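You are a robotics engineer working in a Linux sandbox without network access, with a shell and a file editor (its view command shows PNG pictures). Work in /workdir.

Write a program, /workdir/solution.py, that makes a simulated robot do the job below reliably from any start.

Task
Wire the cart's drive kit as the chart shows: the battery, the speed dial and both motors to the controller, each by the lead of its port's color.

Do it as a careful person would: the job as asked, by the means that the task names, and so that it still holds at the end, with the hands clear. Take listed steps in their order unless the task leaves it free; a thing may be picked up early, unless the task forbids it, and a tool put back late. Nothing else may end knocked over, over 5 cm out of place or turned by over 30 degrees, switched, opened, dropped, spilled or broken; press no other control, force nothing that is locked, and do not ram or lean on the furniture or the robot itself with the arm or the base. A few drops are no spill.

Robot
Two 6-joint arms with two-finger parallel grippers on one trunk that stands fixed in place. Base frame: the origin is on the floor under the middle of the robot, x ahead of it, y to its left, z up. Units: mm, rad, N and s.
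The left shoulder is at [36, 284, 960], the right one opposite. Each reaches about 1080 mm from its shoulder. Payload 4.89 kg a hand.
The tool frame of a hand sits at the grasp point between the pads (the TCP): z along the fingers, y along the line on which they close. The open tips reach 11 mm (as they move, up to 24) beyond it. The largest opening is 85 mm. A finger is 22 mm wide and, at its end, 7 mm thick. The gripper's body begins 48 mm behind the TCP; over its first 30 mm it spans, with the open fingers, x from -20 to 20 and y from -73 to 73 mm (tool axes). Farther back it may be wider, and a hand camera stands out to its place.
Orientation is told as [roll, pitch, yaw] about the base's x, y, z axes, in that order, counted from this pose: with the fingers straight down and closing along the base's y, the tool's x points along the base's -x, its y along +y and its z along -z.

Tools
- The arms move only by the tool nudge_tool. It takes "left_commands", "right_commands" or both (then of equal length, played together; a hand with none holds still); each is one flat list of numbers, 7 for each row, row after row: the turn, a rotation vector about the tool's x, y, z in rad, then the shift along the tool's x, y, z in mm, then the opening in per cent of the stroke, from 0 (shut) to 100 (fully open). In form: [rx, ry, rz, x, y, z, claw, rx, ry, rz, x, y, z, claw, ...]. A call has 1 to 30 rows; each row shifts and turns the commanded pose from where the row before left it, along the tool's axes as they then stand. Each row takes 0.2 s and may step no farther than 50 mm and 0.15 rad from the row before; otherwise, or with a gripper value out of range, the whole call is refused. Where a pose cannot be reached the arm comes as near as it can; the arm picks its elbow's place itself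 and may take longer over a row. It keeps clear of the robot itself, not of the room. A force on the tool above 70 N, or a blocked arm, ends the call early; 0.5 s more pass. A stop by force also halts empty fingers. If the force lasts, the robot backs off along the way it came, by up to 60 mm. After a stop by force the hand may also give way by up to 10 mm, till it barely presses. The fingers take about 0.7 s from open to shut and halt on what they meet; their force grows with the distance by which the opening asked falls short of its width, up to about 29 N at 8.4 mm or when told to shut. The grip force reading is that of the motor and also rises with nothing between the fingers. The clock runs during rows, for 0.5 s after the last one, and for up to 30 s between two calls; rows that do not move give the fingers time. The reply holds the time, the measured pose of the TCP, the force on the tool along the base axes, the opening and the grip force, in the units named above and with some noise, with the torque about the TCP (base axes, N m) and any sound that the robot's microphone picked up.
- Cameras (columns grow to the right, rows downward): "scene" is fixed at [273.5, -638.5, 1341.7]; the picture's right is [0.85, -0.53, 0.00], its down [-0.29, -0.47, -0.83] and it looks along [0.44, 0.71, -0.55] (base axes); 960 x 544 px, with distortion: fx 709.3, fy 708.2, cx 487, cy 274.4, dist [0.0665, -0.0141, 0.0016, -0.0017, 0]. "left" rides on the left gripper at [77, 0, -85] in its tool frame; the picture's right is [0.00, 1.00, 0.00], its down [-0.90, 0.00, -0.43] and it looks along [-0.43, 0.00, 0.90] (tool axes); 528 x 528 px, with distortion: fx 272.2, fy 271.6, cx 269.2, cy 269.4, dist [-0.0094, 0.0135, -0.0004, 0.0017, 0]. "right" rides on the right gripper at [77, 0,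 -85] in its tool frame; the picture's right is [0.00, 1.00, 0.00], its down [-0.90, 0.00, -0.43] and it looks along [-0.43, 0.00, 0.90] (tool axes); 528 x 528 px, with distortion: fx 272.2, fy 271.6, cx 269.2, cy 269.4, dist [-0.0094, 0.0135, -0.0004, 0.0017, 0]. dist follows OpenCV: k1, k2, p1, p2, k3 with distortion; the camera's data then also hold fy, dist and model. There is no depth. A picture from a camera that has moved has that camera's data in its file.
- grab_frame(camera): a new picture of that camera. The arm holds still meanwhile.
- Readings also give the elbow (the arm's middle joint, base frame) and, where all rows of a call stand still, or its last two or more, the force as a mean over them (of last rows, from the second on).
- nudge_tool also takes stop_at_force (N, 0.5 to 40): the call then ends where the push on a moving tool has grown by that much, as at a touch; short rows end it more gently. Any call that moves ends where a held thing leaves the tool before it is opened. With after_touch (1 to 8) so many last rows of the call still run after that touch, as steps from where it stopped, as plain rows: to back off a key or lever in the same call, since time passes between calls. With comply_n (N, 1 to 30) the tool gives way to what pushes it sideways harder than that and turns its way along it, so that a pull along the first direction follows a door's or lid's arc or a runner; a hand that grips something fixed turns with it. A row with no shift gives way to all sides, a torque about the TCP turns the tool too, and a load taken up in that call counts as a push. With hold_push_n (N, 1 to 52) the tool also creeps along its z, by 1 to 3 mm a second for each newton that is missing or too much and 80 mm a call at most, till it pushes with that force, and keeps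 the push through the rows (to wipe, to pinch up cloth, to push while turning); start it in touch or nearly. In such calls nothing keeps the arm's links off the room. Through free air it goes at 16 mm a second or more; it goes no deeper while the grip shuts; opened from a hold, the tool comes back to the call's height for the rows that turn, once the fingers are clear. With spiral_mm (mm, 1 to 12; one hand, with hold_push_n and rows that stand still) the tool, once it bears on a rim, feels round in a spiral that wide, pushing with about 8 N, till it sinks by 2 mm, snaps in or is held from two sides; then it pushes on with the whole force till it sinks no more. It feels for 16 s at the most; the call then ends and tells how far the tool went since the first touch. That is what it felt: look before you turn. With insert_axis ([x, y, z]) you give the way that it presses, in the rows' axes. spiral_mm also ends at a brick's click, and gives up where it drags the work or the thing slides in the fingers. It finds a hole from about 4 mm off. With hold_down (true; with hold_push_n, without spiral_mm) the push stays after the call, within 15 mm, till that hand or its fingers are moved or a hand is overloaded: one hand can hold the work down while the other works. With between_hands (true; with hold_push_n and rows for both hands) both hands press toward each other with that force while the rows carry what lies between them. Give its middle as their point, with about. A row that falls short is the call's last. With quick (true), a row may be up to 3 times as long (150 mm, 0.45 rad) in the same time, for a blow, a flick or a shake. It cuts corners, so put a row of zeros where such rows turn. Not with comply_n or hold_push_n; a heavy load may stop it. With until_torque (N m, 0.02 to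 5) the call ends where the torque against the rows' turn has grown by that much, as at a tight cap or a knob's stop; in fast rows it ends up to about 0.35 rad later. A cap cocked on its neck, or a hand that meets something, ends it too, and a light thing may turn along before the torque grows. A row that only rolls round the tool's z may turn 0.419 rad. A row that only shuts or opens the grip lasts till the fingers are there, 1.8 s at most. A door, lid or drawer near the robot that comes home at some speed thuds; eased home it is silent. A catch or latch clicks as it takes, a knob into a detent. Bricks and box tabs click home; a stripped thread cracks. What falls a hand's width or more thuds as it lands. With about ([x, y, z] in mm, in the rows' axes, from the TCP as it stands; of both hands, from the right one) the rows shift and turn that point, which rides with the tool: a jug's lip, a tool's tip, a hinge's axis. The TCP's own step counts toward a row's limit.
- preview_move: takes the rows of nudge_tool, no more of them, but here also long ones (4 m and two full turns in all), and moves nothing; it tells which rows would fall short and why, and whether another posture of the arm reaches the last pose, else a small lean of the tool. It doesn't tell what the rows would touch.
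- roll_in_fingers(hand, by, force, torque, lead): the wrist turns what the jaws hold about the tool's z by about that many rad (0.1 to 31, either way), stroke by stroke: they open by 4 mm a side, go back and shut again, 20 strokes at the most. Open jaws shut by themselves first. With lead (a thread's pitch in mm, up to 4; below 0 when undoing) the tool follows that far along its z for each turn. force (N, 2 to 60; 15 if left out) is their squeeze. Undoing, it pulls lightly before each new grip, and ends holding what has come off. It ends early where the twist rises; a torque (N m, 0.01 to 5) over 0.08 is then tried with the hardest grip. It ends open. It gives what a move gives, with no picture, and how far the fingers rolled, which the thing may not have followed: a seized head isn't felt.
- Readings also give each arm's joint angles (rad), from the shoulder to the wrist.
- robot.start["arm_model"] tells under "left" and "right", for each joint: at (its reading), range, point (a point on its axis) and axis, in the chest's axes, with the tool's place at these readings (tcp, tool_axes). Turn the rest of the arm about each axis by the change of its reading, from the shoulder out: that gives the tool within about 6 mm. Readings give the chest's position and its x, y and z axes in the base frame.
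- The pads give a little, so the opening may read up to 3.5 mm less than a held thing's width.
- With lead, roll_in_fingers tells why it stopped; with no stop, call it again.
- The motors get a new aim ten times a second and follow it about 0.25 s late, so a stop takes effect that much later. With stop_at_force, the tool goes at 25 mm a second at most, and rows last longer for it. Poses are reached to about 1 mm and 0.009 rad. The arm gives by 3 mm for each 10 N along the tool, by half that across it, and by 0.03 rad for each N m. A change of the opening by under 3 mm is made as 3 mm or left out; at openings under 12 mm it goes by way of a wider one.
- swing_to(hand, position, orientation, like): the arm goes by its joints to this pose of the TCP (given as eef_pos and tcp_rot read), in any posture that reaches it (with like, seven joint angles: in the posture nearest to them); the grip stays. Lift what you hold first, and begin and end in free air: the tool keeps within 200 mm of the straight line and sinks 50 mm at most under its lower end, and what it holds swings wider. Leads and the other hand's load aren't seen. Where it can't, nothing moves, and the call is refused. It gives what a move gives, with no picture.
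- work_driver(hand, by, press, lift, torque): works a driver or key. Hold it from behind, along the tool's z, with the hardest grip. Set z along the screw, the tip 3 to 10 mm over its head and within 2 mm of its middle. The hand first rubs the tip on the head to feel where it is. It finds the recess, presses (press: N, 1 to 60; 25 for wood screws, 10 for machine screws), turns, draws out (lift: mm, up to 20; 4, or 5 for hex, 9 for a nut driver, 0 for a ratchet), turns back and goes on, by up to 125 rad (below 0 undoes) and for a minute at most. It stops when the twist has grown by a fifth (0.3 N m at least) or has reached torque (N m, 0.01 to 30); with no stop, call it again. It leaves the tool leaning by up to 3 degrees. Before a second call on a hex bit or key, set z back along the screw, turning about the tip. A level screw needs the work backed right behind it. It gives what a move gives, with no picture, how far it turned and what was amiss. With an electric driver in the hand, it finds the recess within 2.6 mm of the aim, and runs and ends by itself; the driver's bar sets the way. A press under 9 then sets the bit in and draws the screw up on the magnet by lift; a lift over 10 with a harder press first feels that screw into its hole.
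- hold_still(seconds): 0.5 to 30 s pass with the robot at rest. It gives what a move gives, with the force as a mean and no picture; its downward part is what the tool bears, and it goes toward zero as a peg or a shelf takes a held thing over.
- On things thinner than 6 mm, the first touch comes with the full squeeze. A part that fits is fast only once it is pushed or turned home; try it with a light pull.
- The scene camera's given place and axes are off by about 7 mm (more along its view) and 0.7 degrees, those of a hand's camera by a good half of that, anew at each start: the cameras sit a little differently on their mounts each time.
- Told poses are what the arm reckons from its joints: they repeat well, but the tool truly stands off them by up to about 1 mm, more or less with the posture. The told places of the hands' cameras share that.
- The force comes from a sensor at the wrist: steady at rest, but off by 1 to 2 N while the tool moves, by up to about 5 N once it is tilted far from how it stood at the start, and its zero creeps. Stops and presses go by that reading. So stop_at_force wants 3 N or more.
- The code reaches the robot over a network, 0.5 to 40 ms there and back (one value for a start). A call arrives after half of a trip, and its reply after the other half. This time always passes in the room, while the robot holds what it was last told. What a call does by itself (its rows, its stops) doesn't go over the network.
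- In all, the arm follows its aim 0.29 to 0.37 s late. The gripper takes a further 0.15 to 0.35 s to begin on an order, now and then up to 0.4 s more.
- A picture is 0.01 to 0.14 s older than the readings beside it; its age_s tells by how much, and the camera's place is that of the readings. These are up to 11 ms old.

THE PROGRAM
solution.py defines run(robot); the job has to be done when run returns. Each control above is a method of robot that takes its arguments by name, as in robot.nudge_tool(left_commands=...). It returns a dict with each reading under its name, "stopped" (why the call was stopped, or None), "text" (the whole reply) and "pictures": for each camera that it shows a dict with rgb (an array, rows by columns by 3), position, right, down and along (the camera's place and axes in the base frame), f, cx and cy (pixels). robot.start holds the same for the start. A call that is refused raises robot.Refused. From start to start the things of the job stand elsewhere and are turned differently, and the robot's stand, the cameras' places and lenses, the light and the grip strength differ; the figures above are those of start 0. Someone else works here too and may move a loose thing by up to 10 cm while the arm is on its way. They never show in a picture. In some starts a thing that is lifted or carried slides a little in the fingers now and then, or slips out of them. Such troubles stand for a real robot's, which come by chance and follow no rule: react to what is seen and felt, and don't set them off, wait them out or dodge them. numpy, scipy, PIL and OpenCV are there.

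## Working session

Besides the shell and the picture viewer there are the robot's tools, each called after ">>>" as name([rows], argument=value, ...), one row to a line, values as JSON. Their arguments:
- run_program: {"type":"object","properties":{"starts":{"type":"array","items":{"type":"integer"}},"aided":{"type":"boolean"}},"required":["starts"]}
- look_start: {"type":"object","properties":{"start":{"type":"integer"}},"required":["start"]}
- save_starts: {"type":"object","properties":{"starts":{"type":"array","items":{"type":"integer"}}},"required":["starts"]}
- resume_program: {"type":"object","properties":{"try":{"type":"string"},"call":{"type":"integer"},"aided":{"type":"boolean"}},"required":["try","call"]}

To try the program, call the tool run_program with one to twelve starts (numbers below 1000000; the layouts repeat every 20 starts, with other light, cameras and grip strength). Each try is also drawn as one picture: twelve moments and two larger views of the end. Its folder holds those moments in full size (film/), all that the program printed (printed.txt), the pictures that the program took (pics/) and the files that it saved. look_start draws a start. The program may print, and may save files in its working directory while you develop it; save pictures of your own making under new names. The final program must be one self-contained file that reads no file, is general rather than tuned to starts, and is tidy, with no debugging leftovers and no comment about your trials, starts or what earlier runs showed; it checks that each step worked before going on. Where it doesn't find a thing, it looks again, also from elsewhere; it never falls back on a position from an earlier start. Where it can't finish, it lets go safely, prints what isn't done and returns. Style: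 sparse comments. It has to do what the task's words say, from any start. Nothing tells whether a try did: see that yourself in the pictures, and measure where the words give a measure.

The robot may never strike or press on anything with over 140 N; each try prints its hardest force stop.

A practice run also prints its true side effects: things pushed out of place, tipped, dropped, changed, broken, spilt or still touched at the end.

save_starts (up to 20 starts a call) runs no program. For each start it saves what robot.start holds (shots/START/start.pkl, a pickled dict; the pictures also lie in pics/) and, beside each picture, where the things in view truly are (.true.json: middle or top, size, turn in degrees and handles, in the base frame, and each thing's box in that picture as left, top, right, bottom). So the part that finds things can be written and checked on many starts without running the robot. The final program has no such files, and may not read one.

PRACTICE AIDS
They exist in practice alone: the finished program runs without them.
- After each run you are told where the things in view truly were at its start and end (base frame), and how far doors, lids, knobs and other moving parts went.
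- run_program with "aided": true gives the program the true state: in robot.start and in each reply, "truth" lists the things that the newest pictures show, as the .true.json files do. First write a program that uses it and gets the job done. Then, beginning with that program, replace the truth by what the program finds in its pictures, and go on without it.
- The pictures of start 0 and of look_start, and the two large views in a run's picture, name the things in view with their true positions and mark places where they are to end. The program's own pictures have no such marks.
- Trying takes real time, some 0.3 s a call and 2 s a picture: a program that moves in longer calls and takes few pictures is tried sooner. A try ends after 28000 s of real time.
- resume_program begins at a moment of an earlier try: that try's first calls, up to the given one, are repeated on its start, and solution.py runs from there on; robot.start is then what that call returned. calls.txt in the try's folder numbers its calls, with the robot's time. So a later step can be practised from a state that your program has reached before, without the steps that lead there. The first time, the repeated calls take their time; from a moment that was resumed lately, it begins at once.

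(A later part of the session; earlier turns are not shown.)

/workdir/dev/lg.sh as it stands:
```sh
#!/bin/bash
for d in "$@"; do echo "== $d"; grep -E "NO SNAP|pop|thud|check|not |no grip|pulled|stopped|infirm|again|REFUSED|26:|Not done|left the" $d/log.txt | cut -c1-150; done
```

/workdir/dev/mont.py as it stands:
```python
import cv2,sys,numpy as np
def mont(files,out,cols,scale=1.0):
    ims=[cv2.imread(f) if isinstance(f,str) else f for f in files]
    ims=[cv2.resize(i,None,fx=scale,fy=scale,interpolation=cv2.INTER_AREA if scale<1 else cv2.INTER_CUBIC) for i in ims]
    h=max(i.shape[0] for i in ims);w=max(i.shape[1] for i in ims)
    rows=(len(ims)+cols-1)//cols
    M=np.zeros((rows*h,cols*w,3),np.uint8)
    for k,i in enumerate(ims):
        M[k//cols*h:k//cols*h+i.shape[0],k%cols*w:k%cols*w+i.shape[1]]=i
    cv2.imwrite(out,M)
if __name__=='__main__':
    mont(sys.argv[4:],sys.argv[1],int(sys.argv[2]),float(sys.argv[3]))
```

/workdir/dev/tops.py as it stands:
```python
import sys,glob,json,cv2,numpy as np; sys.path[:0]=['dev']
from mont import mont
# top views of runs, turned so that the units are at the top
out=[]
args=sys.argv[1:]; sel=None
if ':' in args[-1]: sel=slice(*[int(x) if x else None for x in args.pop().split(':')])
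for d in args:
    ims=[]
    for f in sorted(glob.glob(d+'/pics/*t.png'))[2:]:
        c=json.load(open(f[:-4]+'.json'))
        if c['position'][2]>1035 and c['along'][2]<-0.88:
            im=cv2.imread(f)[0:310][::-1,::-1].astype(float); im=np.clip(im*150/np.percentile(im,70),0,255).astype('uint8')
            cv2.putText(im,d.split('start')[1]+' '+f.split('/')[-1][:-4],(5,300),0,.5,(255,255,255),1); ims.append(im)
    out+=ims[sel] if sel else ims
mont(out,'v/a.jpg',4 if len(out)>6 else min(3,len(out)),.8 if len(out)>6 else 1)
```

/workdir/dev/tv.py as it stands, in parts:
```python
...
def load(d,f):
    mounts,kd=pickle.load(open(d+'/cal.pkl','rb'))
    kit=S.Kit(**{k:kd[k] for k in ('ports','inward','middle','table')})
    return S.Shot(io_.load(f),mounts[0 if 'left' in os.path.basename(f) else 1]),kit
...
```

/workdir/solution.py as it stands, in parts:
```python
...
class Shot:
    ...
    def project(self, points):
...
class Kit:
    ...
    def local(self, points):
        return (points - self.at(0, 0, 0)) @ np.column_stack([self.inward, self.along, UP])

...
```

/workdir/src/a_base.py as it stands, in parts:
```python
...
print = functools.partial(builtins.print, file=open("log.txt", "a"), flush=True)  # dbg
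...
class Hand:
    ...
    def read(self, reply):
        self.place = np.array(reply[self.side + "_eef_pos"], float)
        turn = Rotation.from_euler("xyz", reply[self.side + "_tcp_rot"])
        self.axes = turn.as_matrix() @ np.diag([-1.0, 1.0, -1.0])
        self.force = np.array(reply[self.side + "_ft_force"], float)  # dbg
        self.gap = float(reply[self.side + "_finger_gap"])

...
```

```bash
cd /workdir && dev/lg.sh runs/020_start* && cat runs/020_start73/log.txt | cut -c1-170
```

```text
== runs/020_start61
  pulled [-157.   22.   24.] [  -3. -164.    0.] None
  pulled [-186.  -45.   24.] [  26. -116.    0.] None
== runs/020_start66
  pulled [-150.    8.   24.] [ -10. -159.    0.] None
  pulled [-162.  -16.   26.] [  4. -37.   0.] None
  pulled [-153.  -83.   24.] [   1. -158.    0.] None
  pulled [-180.  -38.   26.] [ 17. -40.   0.] None
== runs/020_start67
  not taken
  not taken
  no grip
  pulled [-125.   18.   24.] [ 26. 211.   0.] None
  pulled [-130.   16.   24.] [  24. -192.    0.] None
  pitch 2.7  15: [-8.4  0.4 -0.2]   [-13.  -1.   2.] right NO SNAP
  pitch 3.7  15: [-8.5 -0.4 -0.3]   [-14.   0.   2.] right NO SNAP
  pitch 3.2  15: [-8.3 -0.  -0.3]   [-17.  -2.   3.] right NO SNAP
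  not seated None 12.8
  pitch 1.7  15: [-8.3 -0.1 -0. ]   [-13.   1.   2.] right NO SNAP
== runs/020_start68
  pulled [-137.   14.   24.] [ -23. -179.    0.] None
  pulled [-175.  -18.   24.] [ 15. -39.   0.] None
  pulled [-173.  -28.   24.] [  29. -119.    0.] None
== runs/020_start70
  pulled [-165.   12.   24.] [   5. -149.    0.] None
  pulled [-136.  -78.   24.] [  41. -177.    0.] None
== runs/020_start73
  no grip
  pulled [-72. 149.  24.] [-2. 12.  0.] None
  no grip
  pulled [-74. 137.  24.] [-5. 34.  0.] None
== runs/020_start75
  pulled [-142.   17.   24.] [ -18. -173.    0.] None
  pulled [-189.  -56.   24.] [  29. -121.    0.] None
== runs/020_start79
  pulled [-153.   17.   24.] [  -7. -170.    0.] None
  pulled [-166. -192.   24.] [ 71. -66.   0.] None
view right -210 [('r', -90, -264, -96), ('y', -137, -288, -93), ('b', -16, -149, -58), ('g', -195, -190, -91)]
  blue right grip (-27.0, 0, 25, False) 14 False -0.6
  hover [0.6 0.9 0. ] 2.3 0.94  touch True past 0.1  gap 7.6 [ 0.1 -1.4  0. ]
  lay (array([ -65., -183.,    7.]), -56)
view right -210 [('r', -89, -264, -96), ('y', -135, -288, -92), ('b', -72, -186, -69), ('g', -194, -190, -91)]
view left 210 [('r', -37, 157, 83), ('y', -116, 136, 88), ('b', -87, 232, 85), ('g', -189, 235, 89)]
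  red left grip (-3, 0, -20, False) 19 False 2.4
  hover [ 0.2  0.7 -0. ] -0.3 0.95  touch True past 0.5  gap 13.3 [ 1.2 -0.1  1.4]
  lay (array([-60., 162.,   7.]), 82)
view left 210 [('r', -61, 163, 84), ('y', -115, 136, 88), ('b', -87, 232, 85), ('g', -189, 235, 89)]
view left 200 [('r', -60, 163, 83), ('y', -115, 136, 88), ('b', -87, 232, 85), ('g', -188, 235, 89)]
  red left grip (-3, 10, -5, False) 22 True 4.7
  hover [ 0.5  1.  -0. ] -0.4 0.95  touch True past -0.2  gap 13.3 [-0.5  0.1  0.2]
  sight [1.1 0.1 0. ] 0.88 hole [-0.1 -0.2] True gap 13.3
  pitch 1.6  15: [-2.9 -0.2  1.3]   <heard: snap>  22: [1.5 0.2 1.2]   [-20.   2.   8.] left True
view right -138 [('r', -81, -208, -83), ('y', -135, -288, -93), ('b', -72, -186, -71), ('g', -194, -189, -91)]
  no grip
view right -74 [('r', -82, -208, -83), ('y', -115, 137, 87), ('y', -135, -287, -92), ('b', -72, -186, -70), ('g', -194, -189, -91)]
  red right grip (-3, 6) 18 False -20.8
  touch True past -1.0  gap 2.2 [3.6 0.2 0.4]
  pulled [-72. 149.  24.] [-2. 12.  0.] None
view right -138 [('r', -85, -196, -87), ('y', -135, -288, -93), ('b', -70, -187, -75), ('g', -195, -190, -91)]
  no grip
view right -68 [('r', -85, -195, -88), ('y', -115, 138, 87), ('y', -135, -287, -92), ('b', -71, -186, -74), ('g', -195, -189, -91)]
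  red right grip (-3, 5) 18 False -18.8
  touch True past -0.7  gap 2.2 [0.2 0.3 0.4]
  pulled [-74. 137.  24.] [-5. 34.  0.] None
view right -138 [('r', -89, -174, -88), ('y', -135, -288, -92), ('b', -70, -188, -78), ('g', -194, -190, -91)]
  red right grip (-27.0, 0, 20, False) 14 False 1.3
  hover [-0.7  0.6 -0. ] 1.6 0.93  touch True past 0.0  gap 7.2 [ 0.4 -0.9 -0.1]
  lay (array([-105., -198.,    7.]), -87)
view right -138 [('r', -111, -189, -97), ('y', -135, -288, -92), ('b', -68, -192, -82), ('g', -194, -189, -91)]
  red right grip (-3, 10, 0, False) 22 True 7.7
  hover [-0.6  0.6 -0. ] -0.2 0.95  touch True past -0.9  gap 13.0 [0.6 0.1 0.1]
  sight [ 0.8 -0.5 -0. ] 0.92 hole [0.1 0.1] True gap 13.3
  pitch 0.5  15: [-3.   0.1  0.5]   <heard: snap>  22: [1.6 0.3 0.5]   [-20.  -5.   4.] right True
view right -200 [('y', -135, -288, -93), ('b', -68, -192, -81), ('g', -194, -190, -91)]
  yellow right grip (-3, 10, 0, False) 22 True 7.7
  hover [-0.9  0.3 -0. ] -0.0 0.92  touch True past -0.7  gap 13.3 [0.  0.2 0.4]
  sight [ 1.1 -0.9  0. ] 0.88 hole [0.1 0. ] True gap 13.3
  pitch 2.5  15: [-3.  -0.6  1.2]   <heard: snap>  22: [ 2.  -0.7  1.2]   [-19.  -4.   6.] right True
view left 147 [('y', -105, 194, 76), ('b', -88, 230, 83), ('g', -188, 234, 89)]
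  yellow left grip (-27.0, 0, -10, False) 14 False 4.2
  hover [ 0.8  0.9 -0. ] -1.3 0.95  touch True past -0.2  gap 7.6 [ 0.  -0.3  0.9]
  lay (array([-130.,  202.,    7.]), 75)
view left 147 [('y', -133, 196, 86), ('b', -88, 231, 84), ('g', -188, 235, 89)]
  yellow left grip (1, 10, 0, False) 22 True 7.3
  hover [ 0.7  1.2 -0. ] 0.4 0.95  touch True past -0.3  gap 13.0 [-0.3  0.4  0. ]
  sight [ 0.4  0.4 -0. ] 0.91 hole [-0.5 -0. ] True gap 13.0
  pitch 1.1  15: [-3.6  1.   0.6]   <heard: snap>  22: [1.2 1.2 0.7]   [-21.   6.   5.] left True
view left 200 [('b', -89, 231, 83), ('g', -189, 235, 90)]
  blue left grip (-3, 10, 0, False) 22 True 7.7
  hover [ 0.2  0.8 -0. ] -0.1 0.94  touch True past -0.5  gap 13.0 [-0.2  0.4 -0.6]
  sight [ 0.5 -0.3  0. ] 0.88 hole [-0.3  0.1] True gap 13.3
  pitch 1.1  15: [-3.2 -0.   0.9]   <heard: snap>  22: [ 1.5 -0.   0.9]   [-19.   0.   5.] left True
view left -28 [('b', -87, -83, -77), ('g', -195, -189, -91)]
  blue left grip (-7, 10, 0, False) 22 True 7.3
  hover [ 0.9 -0.5 -0. ] -0.1 0.96  touch True past -0.6  gap 13.0 [ 0.6 -0.7 -0.2]
  sight [-0.8  0.3 -0. ] 0.88 hole [ 0.5 -0.6] True gap 13.3
  pitch 1.0  15: [-3.4  0.3  0.8]   <heard: snap>  22: [0.9 0.1 0.7]   [-20.   4.   7.] left True
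view right -200 [('g', -194, -189, -91)]
  green right grip (-3, 10, 0, False) 22 True 7.7
  hover [ 0.  -0.2 -0. ] -0.2 0.94  touch True past -0.8  gap 13.0 [ 0.4 -0.1 -0.2]
  sight [ 1.7 -1.2  0. ] 0.79 hole [-0.1  0. ] True gap 13.0
  pitch 2.1  15: [-3.2 -0.9  1.5]   <heard: snap>  22: [ 1.9 -0.8  1.3]   [-17.  -4.   4.] right True
view left 42 [('g', -192, 69, 85)]
  green left grip (-7, 10, 0, False) 22 True 7.3
  hover [ 0.7  1.4 -0. ] -0.4 0.94  touch True past -0.1  gap 13.3 [-0.3  0.1  0.4]
  sight [ 0.6 -0.3 -0. ] 0.87 hole [-0.1 -0.3] True gap 13.0
  pitch 1.0  15: [-2.3 -0.1  1.3]   <heard: snap>  22: [ 1.7 -0.2  1.1]   [-22.   7.   4.] left True
view right -188 []
view right 7 []
view left 202 []
```

```bash
cd /workdir && cp -r src dev/src_020; cat dev/depth.py; ls runs/020_start73
```

```text
import sys; sys.path[:0]=['dev','.']
from tv import *
def proud(shot,kit,c,port):
    ahead,left=np.meshgrid(np.arange(-30.0,0,.5),np.arange(-6.0,6.1,1))
    tint=shot.sample(shot.chroma*shot.cover[c],S.seated_plug(kit,c,port).at(ahead,left))
    inner=tint[:,-12:].mean()
    wide=(tint>0.4*inner).mean(0)>0.6
    return -ahead[0][wide].min()-14 if wide.any() else None
for d in sys.argv[1:]:
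    fs=top_files(d)[-3:]; res={}
    for f in fs:
        shot,kit=load(d,f); nad=kit.local(shot.place)[1]
        for c,pair in kit.ports.items():
            for i,port in enumerate(pair):
                if abs(kit.local(port)[1]-nad)<150:
                    res.setdefault((c[0],i),[]).append(f"{S.standing_out(shot,kit,c,port)}")
    print(d[5:],' '.join(f"{k[0]}{k[1]}:"+'/'.join(v) for k,v in sorted(res.items())))
if os.path.exists('log.txt'): os.remove('log.txt')
cal.pkl
calls.txt
film
film.png
log.txt
pics
printed.txt
solution.py
```

```bash
cd /workdir && python dev/depth.py runs/020_start* runs/019_start4[012]; cat runs/020_start67/log.txt | cut -c1-170
```

```text
020_start61 b0:0.5 b1:-1.0 g0:-1.0 g1:-1.0/-0.5 r0:0.0/0.0 r1:0.5 y0:-0.5 y1:0.5
020_start66 b0:-1.0 b1:0.0 g0:0.5 g1:-1.5/-2.0 r0:-0.5/-0.5 r1:-0.5 y0:0.5 y1:-0.5
020_start67 b0:0.5 b1:-1.0 g0:0.0 g1:-0.5/0.0 r0:-0.5/-0.5 r1:-0.5 y0:1.0 y1:0.0
020_start68 b0:0.0 b1:-0.5 g0:-0.5 g1:-0.5/-0.5 r0:-0.5/-0.5 r1:0.0 y0:0.0 y1:-0.5
020_start70 b0:-1.0 b1:-1.0 g0:-1.0 g1:-1.5/-1.0 r0:-0.5/-0.5 r1:0.0 y0:-0.5 y1:-0.5
020_start73 b0:-0.5 b1:0.0 g0:-1.0 g1:-1.0/-1.0 r0:-1.0/0.0 r1:2.0 y0:-0.5 y1:-1.0
020_start75 b0:-1.0 b1:-1.5 g0:-1.5 g1:-1.0/-1.5 r0:-1.0/0.0 r1:0.0 y0:-0.5 y1:-1.0
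020_start79 b0:0.0 b1:-0.5 g0:0.0 g1:-1.0/-0.5 r0:-0.5/-0.5 r1:0.0 y0:0.0 y1:0.0
019_start40 b0:-0.5 b1:-0.5 g0:-1.5 g1:-1.5/-1.5 r0:-0.5/0.0 r1:0.0 y0:-1.0 y1:-1.0
019_start41 b0:0.0 b1:-0.5 g0:0.0 g1:-0.5/-0.5 r0:0.5/0.0 r1:0.0 y0:0.0 y1:0.5
019_start42 b0:-0.5 b1:-0.5 g0:-0.5 g1:-1.0/-1.5 r0:-0.5/0.0 r1:0.0 y0:-0.5 y1:-0.5
view right -210 [('r', -93, -146, -90), ('y', -152, -165, -94), ('b', -45, -259, -90), ('g', -206, -209, -89)]
  blue right grip (-3, 0, 15, False) 19 False 4.3
  hover [ 0.1  0.1 -0. ] -0.5 0.95  touch True past 0.3  gap 13.2 [-0.3  1.   0.9]
  lay (array([ -80., -263.,    7.]), -90)
view right -210 [('r', -93, -145, -90), ('y', -152, -165, -94), ('b', -81, -264, -93), ('g', -205, -208, -89)]
view left 210 [('r', -90, 278, 90), ('y', -123, 258, 86), ('b', -43, 158, 87), ('g', -212, 216, 91)]
  blue left grip (-3, 0, -15, False) 19 False 3.5
  hover [ 0.1 -0.2 -0. ] -0.6 0.95  touch True past 0.8  gap 14.0 [-0.9 -0.5 -0.6]
  lay (array([-60., 247.,   7.]), 87)
view left 210 [('r', -89, 278, 90), ('y', -124, 258, 86), ('b', -60, 248, 87), ('g', -212, 216, 91)]
view left 200 [('r', -90, 278, 90), ('y', -124, 258, 87), ('b', -60, 248, 87), ('g', -212, 216, 91)]
  red left grip (-3, 10, 0, False) 22 True 7.7
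  hover [-0.8 -0.4 -0. ] -0.1 0.95  touch True past -0.3  gap 13.2 [-0.1 -0.3 -0.1]
  sight [ 0.6  0.3 -0. ] 0.9 hole [0.1 0.1] True gap 13.2
  pitch 1.6  15: [-3.3 -0.6  0.6]   <heard: snap>  22: [ 1.7 -0.6  0.4]   [-20.  -1.   3.] left True
view right -138 [('r', -92, -191, -75), ('y', -150, -165, -94), ('b', -77, -176, -92), ('g', -206, -208, -89)]
  red right grip (-27.0, 0, 30, False) 14 False -0.9
  hover [ 0.6 -1.1 -0. ] 0.5 0.91  touch True past 0.4  gap 0.0 [-0.8  1.6  3.7]
  not taken
view right -138 [('r', -90, -190, -76), ('y', -150, -166, -94), ('b', -75, -176, -90), ('g', -205, -209, -89)]
  red right grip (-27.0, 0, -30, True) 14 False -1.4
  hover [-1.8 -1.1 -0. ] 0.5 0.91  touch True past 0.6  gap 0.0 [-1.3  0.7  2.1]
  not taken
view right -138 [('r', -87, -191, -78), ('y', -150, -166, -94), ('b', -74, -176, -88), ('g', -206, -209, -89)]
  no grip
view right -65 [('r', -87, -190, -78), ('y', -150, -165, -94), ('b', -75, -176, -88), ('g', -205, -209, -89)]
  red right grip (-5, 1) 18 False -4.9
  touch True past -0.4  gap 3.2 [-0.1  1.   0.6]
  pulled [-125.   18.   24.] [ 26. 211.   0.] None
view right -138 [('r', -104, 14, -90), ('y', -150, -165, -94), ('b', -74, -176, -89), ('g', -205, -209, -89)]
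view right 14 [('r', -104, 13, -90), ('y', -149, -165, -94), ('b', -74, -176, -89), ('b', -61, 248, 87), ('g', -205, -209, -89)]
  red right grip (1, 10, 0, False) 22 True 7.3
  hover [ 0.6 -0.4 -0. ] -1.2 0.94  touch True past -0.2  gap 12.8 [-0.3  0.6  0.2]
  sight [-0.1  1.8 -0. ] 0.91 hole [-2.8  0.2] True gap 13.2
  pitch 0.0  15: [-5.1  3.5  0.7]   <heard: snap>  22: [0.9 3.2 0.5]   [-16.   5.   2.] right True
view right -200 [('y', -155, -165, -94), ('b', -75, -176, -89), ('g', -206, -208, -89)]
  yellow right grip (-3, 10, 0, False) 22 True 7.7
  hover [ 0.9  0.  -0. ] -1.6 0.92  touch True past -0.3  gap 13.2 [-1.4  0.1  0.5]
  sight [0.3 1.9 0. ] 0.88 hole [-2.6 -0.3] True gap 13.2
  pitch 1.1  15: [-5.8  3.1  1.3]   <heard: snap>  22: [0.4 3.2 1.5]   [-10.   8.   3.] right True
view left 147 [('y', -151, 208, 89), ('b', -60, 248, 87), ('g', -212, 216, 91)]
  caught
view left 112 [('y', -151, 208, 89), ('b', -60, 248, 87), ('g', -212, 216, 91)]
  yellow left grip (-5, 1) 18 False -2.6
  touch True past -0.4  gap 3.2 [-0.3 -0.4 -0.4]
  pulled [-130.   16.   24.] [  24. -192.    0.] None
view left 147 [('y', -153, 36, 69), ('b', -60, 248, 87), ('g', -212, 216, 91)]
  yellow left grip (1, 10, 0, False) 22 True 7.3
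  hover [-0.2 -0.3  0. ] 0.3 0.94  touch True past 0.1  gap 14.0 [ 0.  -1.2 -0.1]
  sight [ 1.   0.2 -0. ] 0.92 hole [-0.4  0.3] True gap 14.0
  pitch 1.7  15: [-2.7 -0.5  0.3]   <heard: snap>  22: [ 1.9 -0.5  0. ]   [-19.  -0.   3.] left True
view left 200 [('b', -60, 248, 88), ('g', -212, 216, 91)]
  blue left grip (-3, 0, -10, False) 22 False 6.2
  hover [-0.7 -0.5 -0. ] -0.2 0.95  touch True past 0.3  gap 13.6 [-0.9 -0.3 -0.6]
  lay (array([-80., 262.,   7.]), 87)
view left 200 [('b', -80, 263, 88), ('g', -212, 216, 91)]
  blue left grip (-3, 10, 0, False) 22 True 7.7
  hover [-1.  -0.7 -0. ] 0.1 0.95  touch True past -0.2  gap 12.8 [ 0.4 -0.4 -0.7]
  sight [0.1 0.2 0. ] 0.92 hole [0.  0.4] True gap 12.8
  pitch 0.6  15: [-3.2 -0.3  0.2]   <heard: snap>  22: [ 1.6 -0.2  0.2]   [-18.  -1.   3.] left True
view left -28 [('b', -90, -66, -73), ('g', -205, -208, -89)]
  blue left grip (1, 10, 0, False) 22 True 7.3
  hover [-0.4  0.1 -0. ] 0.6 0.95  touch True past 0.2  gap 12.8 [-1.   0.3 -0.2]
  sight [2.  0.3 0. ] 0.91 hole [-0.3  0.1] True gap 13.2
  pitch 1.1  15: [-3.4 -0.5  0.8]   <heard: snap>  22: [ 1.6 -0.5  0.6]   [-19.   4.   2.] left True
view right -200 [('g', -205, -208, -89)]
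  green right grip (-3, 10, 0, False) 22 True 7.7
  hover [ 0.1 -0.5 -0. ] -0.3 0.95  touch True past -0.1  gap 13.2 [-1.1  0.5 -0.4]
  sight [0.8 1.5 0. ] 0.75 hole [-2.8 -0.2] True gap 12.8
  pitch 2.7  15: [-8.4  0.4 -0.2]   [-13.  -1.   2.] right NO SNAP
  sight [1.  1.9 0. ] 0.75 hole [-2.5 -0.1] True gap 12.8
  pitch 3.7  15: [-8.5 -0.4 -0.3]   [-14.   0.   2.] right NO SNAP
  sight [0.8 1.4 0. ] 0.71 hole [-2.8 -0.1] True gap 12.8
  pitch 3.2  15: [-8.3 -0.  -0.3]   [-17.  -2.   3.] right NO SNAP
  not seated None 12.8
  lay (array([ -80., -263.,    7.]), 0)
view right -200 [('g', -76, -265, -9)]
  green right grip (1, 10, 0, False) 22 True 7.3
  hover [-0.  -0.1 -0. ] 0.2 0.96  touch True past -0.5  gap 12.8 [-1.1  1.  -0.6]
  sight [1.2 1.5 0. ] 0.8 hole [-2.3  0.2] True gap 12.8
  pitch 1.7  15: [-8.3 -0.1 -0. ]   [-13.   1.   2.] right NO SNAP
  sight [0.9 1.3 0. ] 0.78 hole [-2.6  0. ] True gap 12.8
  pitch 1.1  15: [-4.6  2.8 -0.9]   <heard: snap>  22: [ 0.8  2.9 -0.9]   [-14.   5.  -1.] right True
view left 42 [('g', -206, 68, 91)]
  green left grip (-7, 10, 0, False) 22 True 7.3
  hover [-0.7 -0.1 -0. ] -0.4 0.96  touch True past -0.0  gap 13.2 [ 0.1 -0.4 -0.8]
  sight [0.9 0.3 0. ] 0.9 hole [-0.3  0. ] True gap 12.8
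  pitch 2.1  15: [-4.2 -0.4  1. ]   <heard: snap>  22: [ 1.2 -0.3  0.9]   [-19.   3.   4.] left True
view right -188 []
view right 7 []
view left 202 []
```

```bash
cd /workdir && python dev/tops.py runs/020_start73 4:20
```

```text
(no output)
```

View /workdir/v/a.jpg

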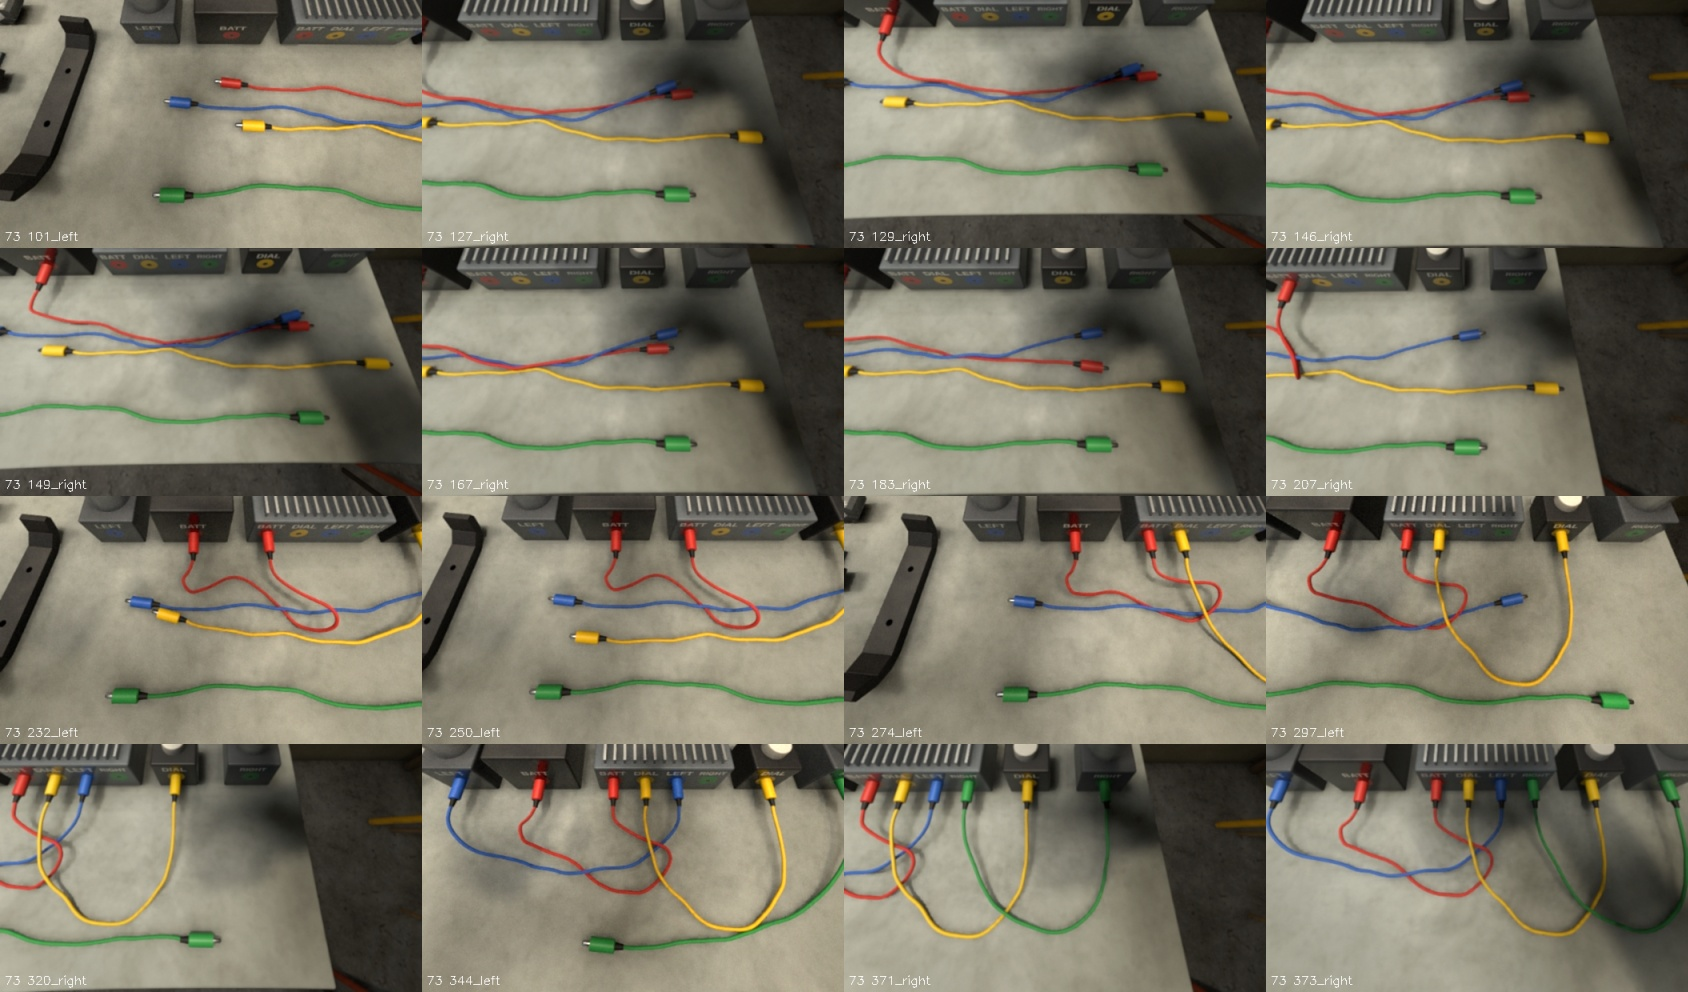

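```bash
cd /workdir && python - <<'E'
import pickle,glob,numpy as np,re
np.set_printoptions(precision=2,suppress=True,linewidth=200)
for d in sorted(glob.glob('runs/020_*')+glob.glob('runs/019_*')):
    m,k=pickle.load(open(d+'/cal.pkl','rb'))
    f=lambda x:np.r_[x[:3],np.degrees(x[3:])]
    print(d[5:],f(m[0]),f(m[1]),np.array([p[1] for c in k['ports'].values() for p in c]).round(1))
import collections
for d in sorted(glob.glob('runs/020_*')+glob.glob('runs/019_*')+glob.glob('runs/017_*')):
    L=open(d+'/log.txt').read().splitlines(); r=collections.defaultdict(list)
    for a,b in zip(L,L[1:]):
        if a.startswith('  sight') and '22:' in b:
            n=lambda s:[float(x) for x in re.findall(r'-?\d+\.\d*',s)]
            v=n(a); w=n(b[b.index('22:'):])
            r['left' if 'left' in b else 'right'].append((v[1],v[4],w[1]))
    print(d[5:],{k:np.mean(v,0).round(1).tolist() for k,v in r.items()})
E
```

```text
019_start40 [-1.95 -1.03  2.06 -0.46 -0.04 -0.27] [ 1.26  3.86 -1.12 -0.12  0.07 -0.24] [  52.2  154.5 -160.2    8.2  -35.7  264.1 -265.   -79.5]
019_start41 [-1.3  -0.32  3.02 -0.17  0.12 -0.06] [ 3.23  5.04  4.05  0.08 -0.12 -0.26] [  52.7  154.7 -160.7    8.7  -35.2  264.8 -265.7  -79.5]
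019_start42 [ 1.82  3.96  1.37 -0.67  0.33 -0.13] [-0.96  1.64 -1.56 -0.45  0.   -0.14] [ -47.4   54.5 -260.   -91.3 -135.2  164.4 -364.9 -179.1]
019_start47 [ 0.12  0.98  3.03 -0.41  0.04 -0.26] [-2.19  0.03 -0.81  0.06 -0.01  0.04] [  52.5  154.7 -160.6    8.4  -35.7  264.6 -265.7  -79.7]
020_start61 [ 2.18 -1.4   2.1  -0.49  0.17  0.41] [ 2.94  1.15 -3.24 -0.72 -0.14 -0.13] [  52.1  153.9 -160.3    8.1  -35.7  262.9 -264.7  -79.6]
020_start66 [-1.58 -1.88  2.72 -0.09 -0.19 -0.23] [-4.98 -0.67 -4.86  0.04  0.   -0.3 ] [ -46.7   54.9 -259.1  -90.6 -134.4  165.  -364.5 -178.1]
020_start67 [ 0.72  1.1   4.27 -0.25  0.03 -0.3 ] [-6.75  1.59 10.49  0.35  0.03  0.1 ] [  53.3  155.2 -159.7    9.5  -34.5  264.9 -264.8  -78.5]
020_start68 [-0.52 -1.59  8.43 -0.08  0.04 -0.04] [ 0.18  5.51 -4.6   0.11 -0.65  0.22] [   2.5  104.6 -210.8  -41.5  -85.6  214.5 -315.9 -129.8]
020_start70 [2.11 1.76 0.4  0.24 0.49 0.2 ] [-1.6   0.07  1.27 -0.06 -0.58  0.31] [  52.7  154.4 -159.9    9.   -34.9  263.9 -264.7  -78.8]
020_start73 [-2.98 -0.93  1.75 -0.18  0.14 -0.23] [ 1.88 -5.88 -1.96 -0.12  0.26  0.31] [  52.3  154.6 -160.3    8.3  -35.7  264.7 -265.3  -79.4]
020_start75 [1.69 2.6  6.27 0.08 0.06 0.21] [-2.14 -1.94 -0.51 -0.06 -0.01  0.09] [  52.7  154.5 -159.7    8.9  -34.9  263.7 -264.   -78.9]
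020_start79 [-3.62  0.27  2.44 -0.17  0.11  0.33] [ 1.29 -1.64 -2.7  -0.27  0.3  -0.06] [  52.5  154.5 -160.1    8.5  -35.5  264.1 -265.1  -79.3]
017_start10 {'left': [-0.2, -0.6, 0.4], 'right': [0.8, 0.1, -0.3]}
017_start11 {'left': [-1.2, 0.2, -0.1], 'right': [-0.4, 0.4, -0.4]}
017_start12 {'left': [-0.6, 0.1, -0.2], 'right': [-0.6, 0.2, 0.2]}
017_start15 {'left': [0.1, -0.2, -0.8], 'right': [1.4, 0.1, 0.6]}
017_start16 {'left': [-0.5, 0.1, -0.4], 'right': [0.6, 0.8, 0.0]}
017_start17 {'left': [0.9, -0.2, 0.3], 'right': [1.3, 0.1, 0.6]}
017_start19 {'left': [-0.4, 0.2, -0.3], 'right': [0.3, 0.2, 0.3]}
017_start8 {'left': [-0.8, 0.2, -0.8], 'right': [0.3, 0.3, 0.4]}
019_start40 {'left': [0.2, 0.0, 0.1], 'right': [-0.4, 0.2, -0.0]}
019_start41 {'left': [0.4, 0.1, 0.1], 'right': [-0.2, 0.0, 0.1]}
019_start42 {'left': [-0.6, 0.1, -0.4], 'right': [-0.1, 0.3, 0.2]}
019_start47 {'left': [0.2, 0.1, -0.1], 'right': [-0.2, -0.2, 0.5]}
020_start61 {'left': [-1.2, 1.3, -1.4], 'right': [-0.6, -0.0, -0.2]}
020_start66 {'left': [0.5, -0.3, 0.0], 'right': [1.2, -0.2, 1.0]}
020_start67 {'left': [0.3, -0.2, -0.4], 'right': [1.7, -2.7, 3.1]}
020_start68 {'left': [0.1, 0.0, -0.1], 'right': [0.4, 0.2, 0.2]}
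020_start70 {'left': [-0.8, -0.5, -0.6], 'right': [0.9, 0.5, 0.7]}
020_start73 {'left': [0.0, -0.1, 0.3], 'right': [-0.9, 0.0, -0.4]}
020_start75 {'left': [-0.5, -0.0, -0.5], 'right': [1.4, -0.2, 0.7]}
020_start79 {'left': [0.2, -0.2, 0.2], 'right': [-0.3, 0.1, 0.0]}
```

```bash
cd /workdir && cat > dev/sights.py <<'E'
import sys,glob,json,os,cv2,numpy as np; sys.path[:0]=['dev','.']
import solution as S
from tv import load
from mont import mont
out=[]
for d in sys.argv[1:]:
    for f in sorted(glob.glob(d+'/pics/*t.png'))[2:]:
        c=json.load(open(f[:-4]+'.json')); shot,kit=load(d,f)
        p=kit.local(shot.told_place)
        if not(-175<p[0]<-135 and 110<p[2]<140 and abs(shot.told_axes[0,0])<.08 and abs(shot.told_axes[2,0])<.08): continue
        port=min((q for pr in kit.ports.values() for q in pr),key=lambda q:abs(kit.local(q)[1]-p[1]))
        im=cv2.imread(f); K=4
        u,v=shot.project(port); u0,v0=int(u)-50,int(v)-30
        im=cv2.resize(im[v0:v0+130,u0:u0+100],None,fx=K,fy=K,interpolation=cv2.INTER_CUBIC)
        cv2.drawMarker(im,(int((u-u0+.5)*K),int((v-v0+.5)*K)),(255,255,255),cv2.MARKER_CROSS,12,1)
        cv2.putText(im,d.split('start')[1]+' '+os.path.basename(f)[:-4],(5,15),0,.5,(255,255,255),1); out.append(im)
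mont(out[:8],'v/a.jpg',4,1); print(len(out))
os.remove('log.txt')
E
python dev/sights.py runs/020_start67; cat runs/020_start67/pics/000_right.json; echo;  cat runs/020_start67/pics/$(ls runs/020_start67/pics | grep right.json | tail -1)
```

```text
12
{"position": [576.7, -345.1, 1099.5], "right": [0.001, 1.0, -0.0004], "down": [0.9025, -0.0007, 0.4308], "along": [0.4308, -0.0008, -0.9025], "f": 272.2, "cx": 269.2, "cy": 269.4, "fy": 271.6, "dist": [-0.0094, 0.0135, -0.0004, 0.0017, 0], "model": "radial", "age_s": 0.027}
{"position": [672.1, -0.7, 1051.6], "right": [0.0008, 1.0, -0.0097], "down": [0.9016, 0.0034, 0.4326], "along": [0.4326, -0.0091, -0.9015], "f": 272.2, "cx": 269.2, "cy": 269.4, "fy": 271.6, "dist": [-0.0094, 0.0135, -0.0004, 0.0017, 0], "model": "radial", "age_s": 0.037}
```

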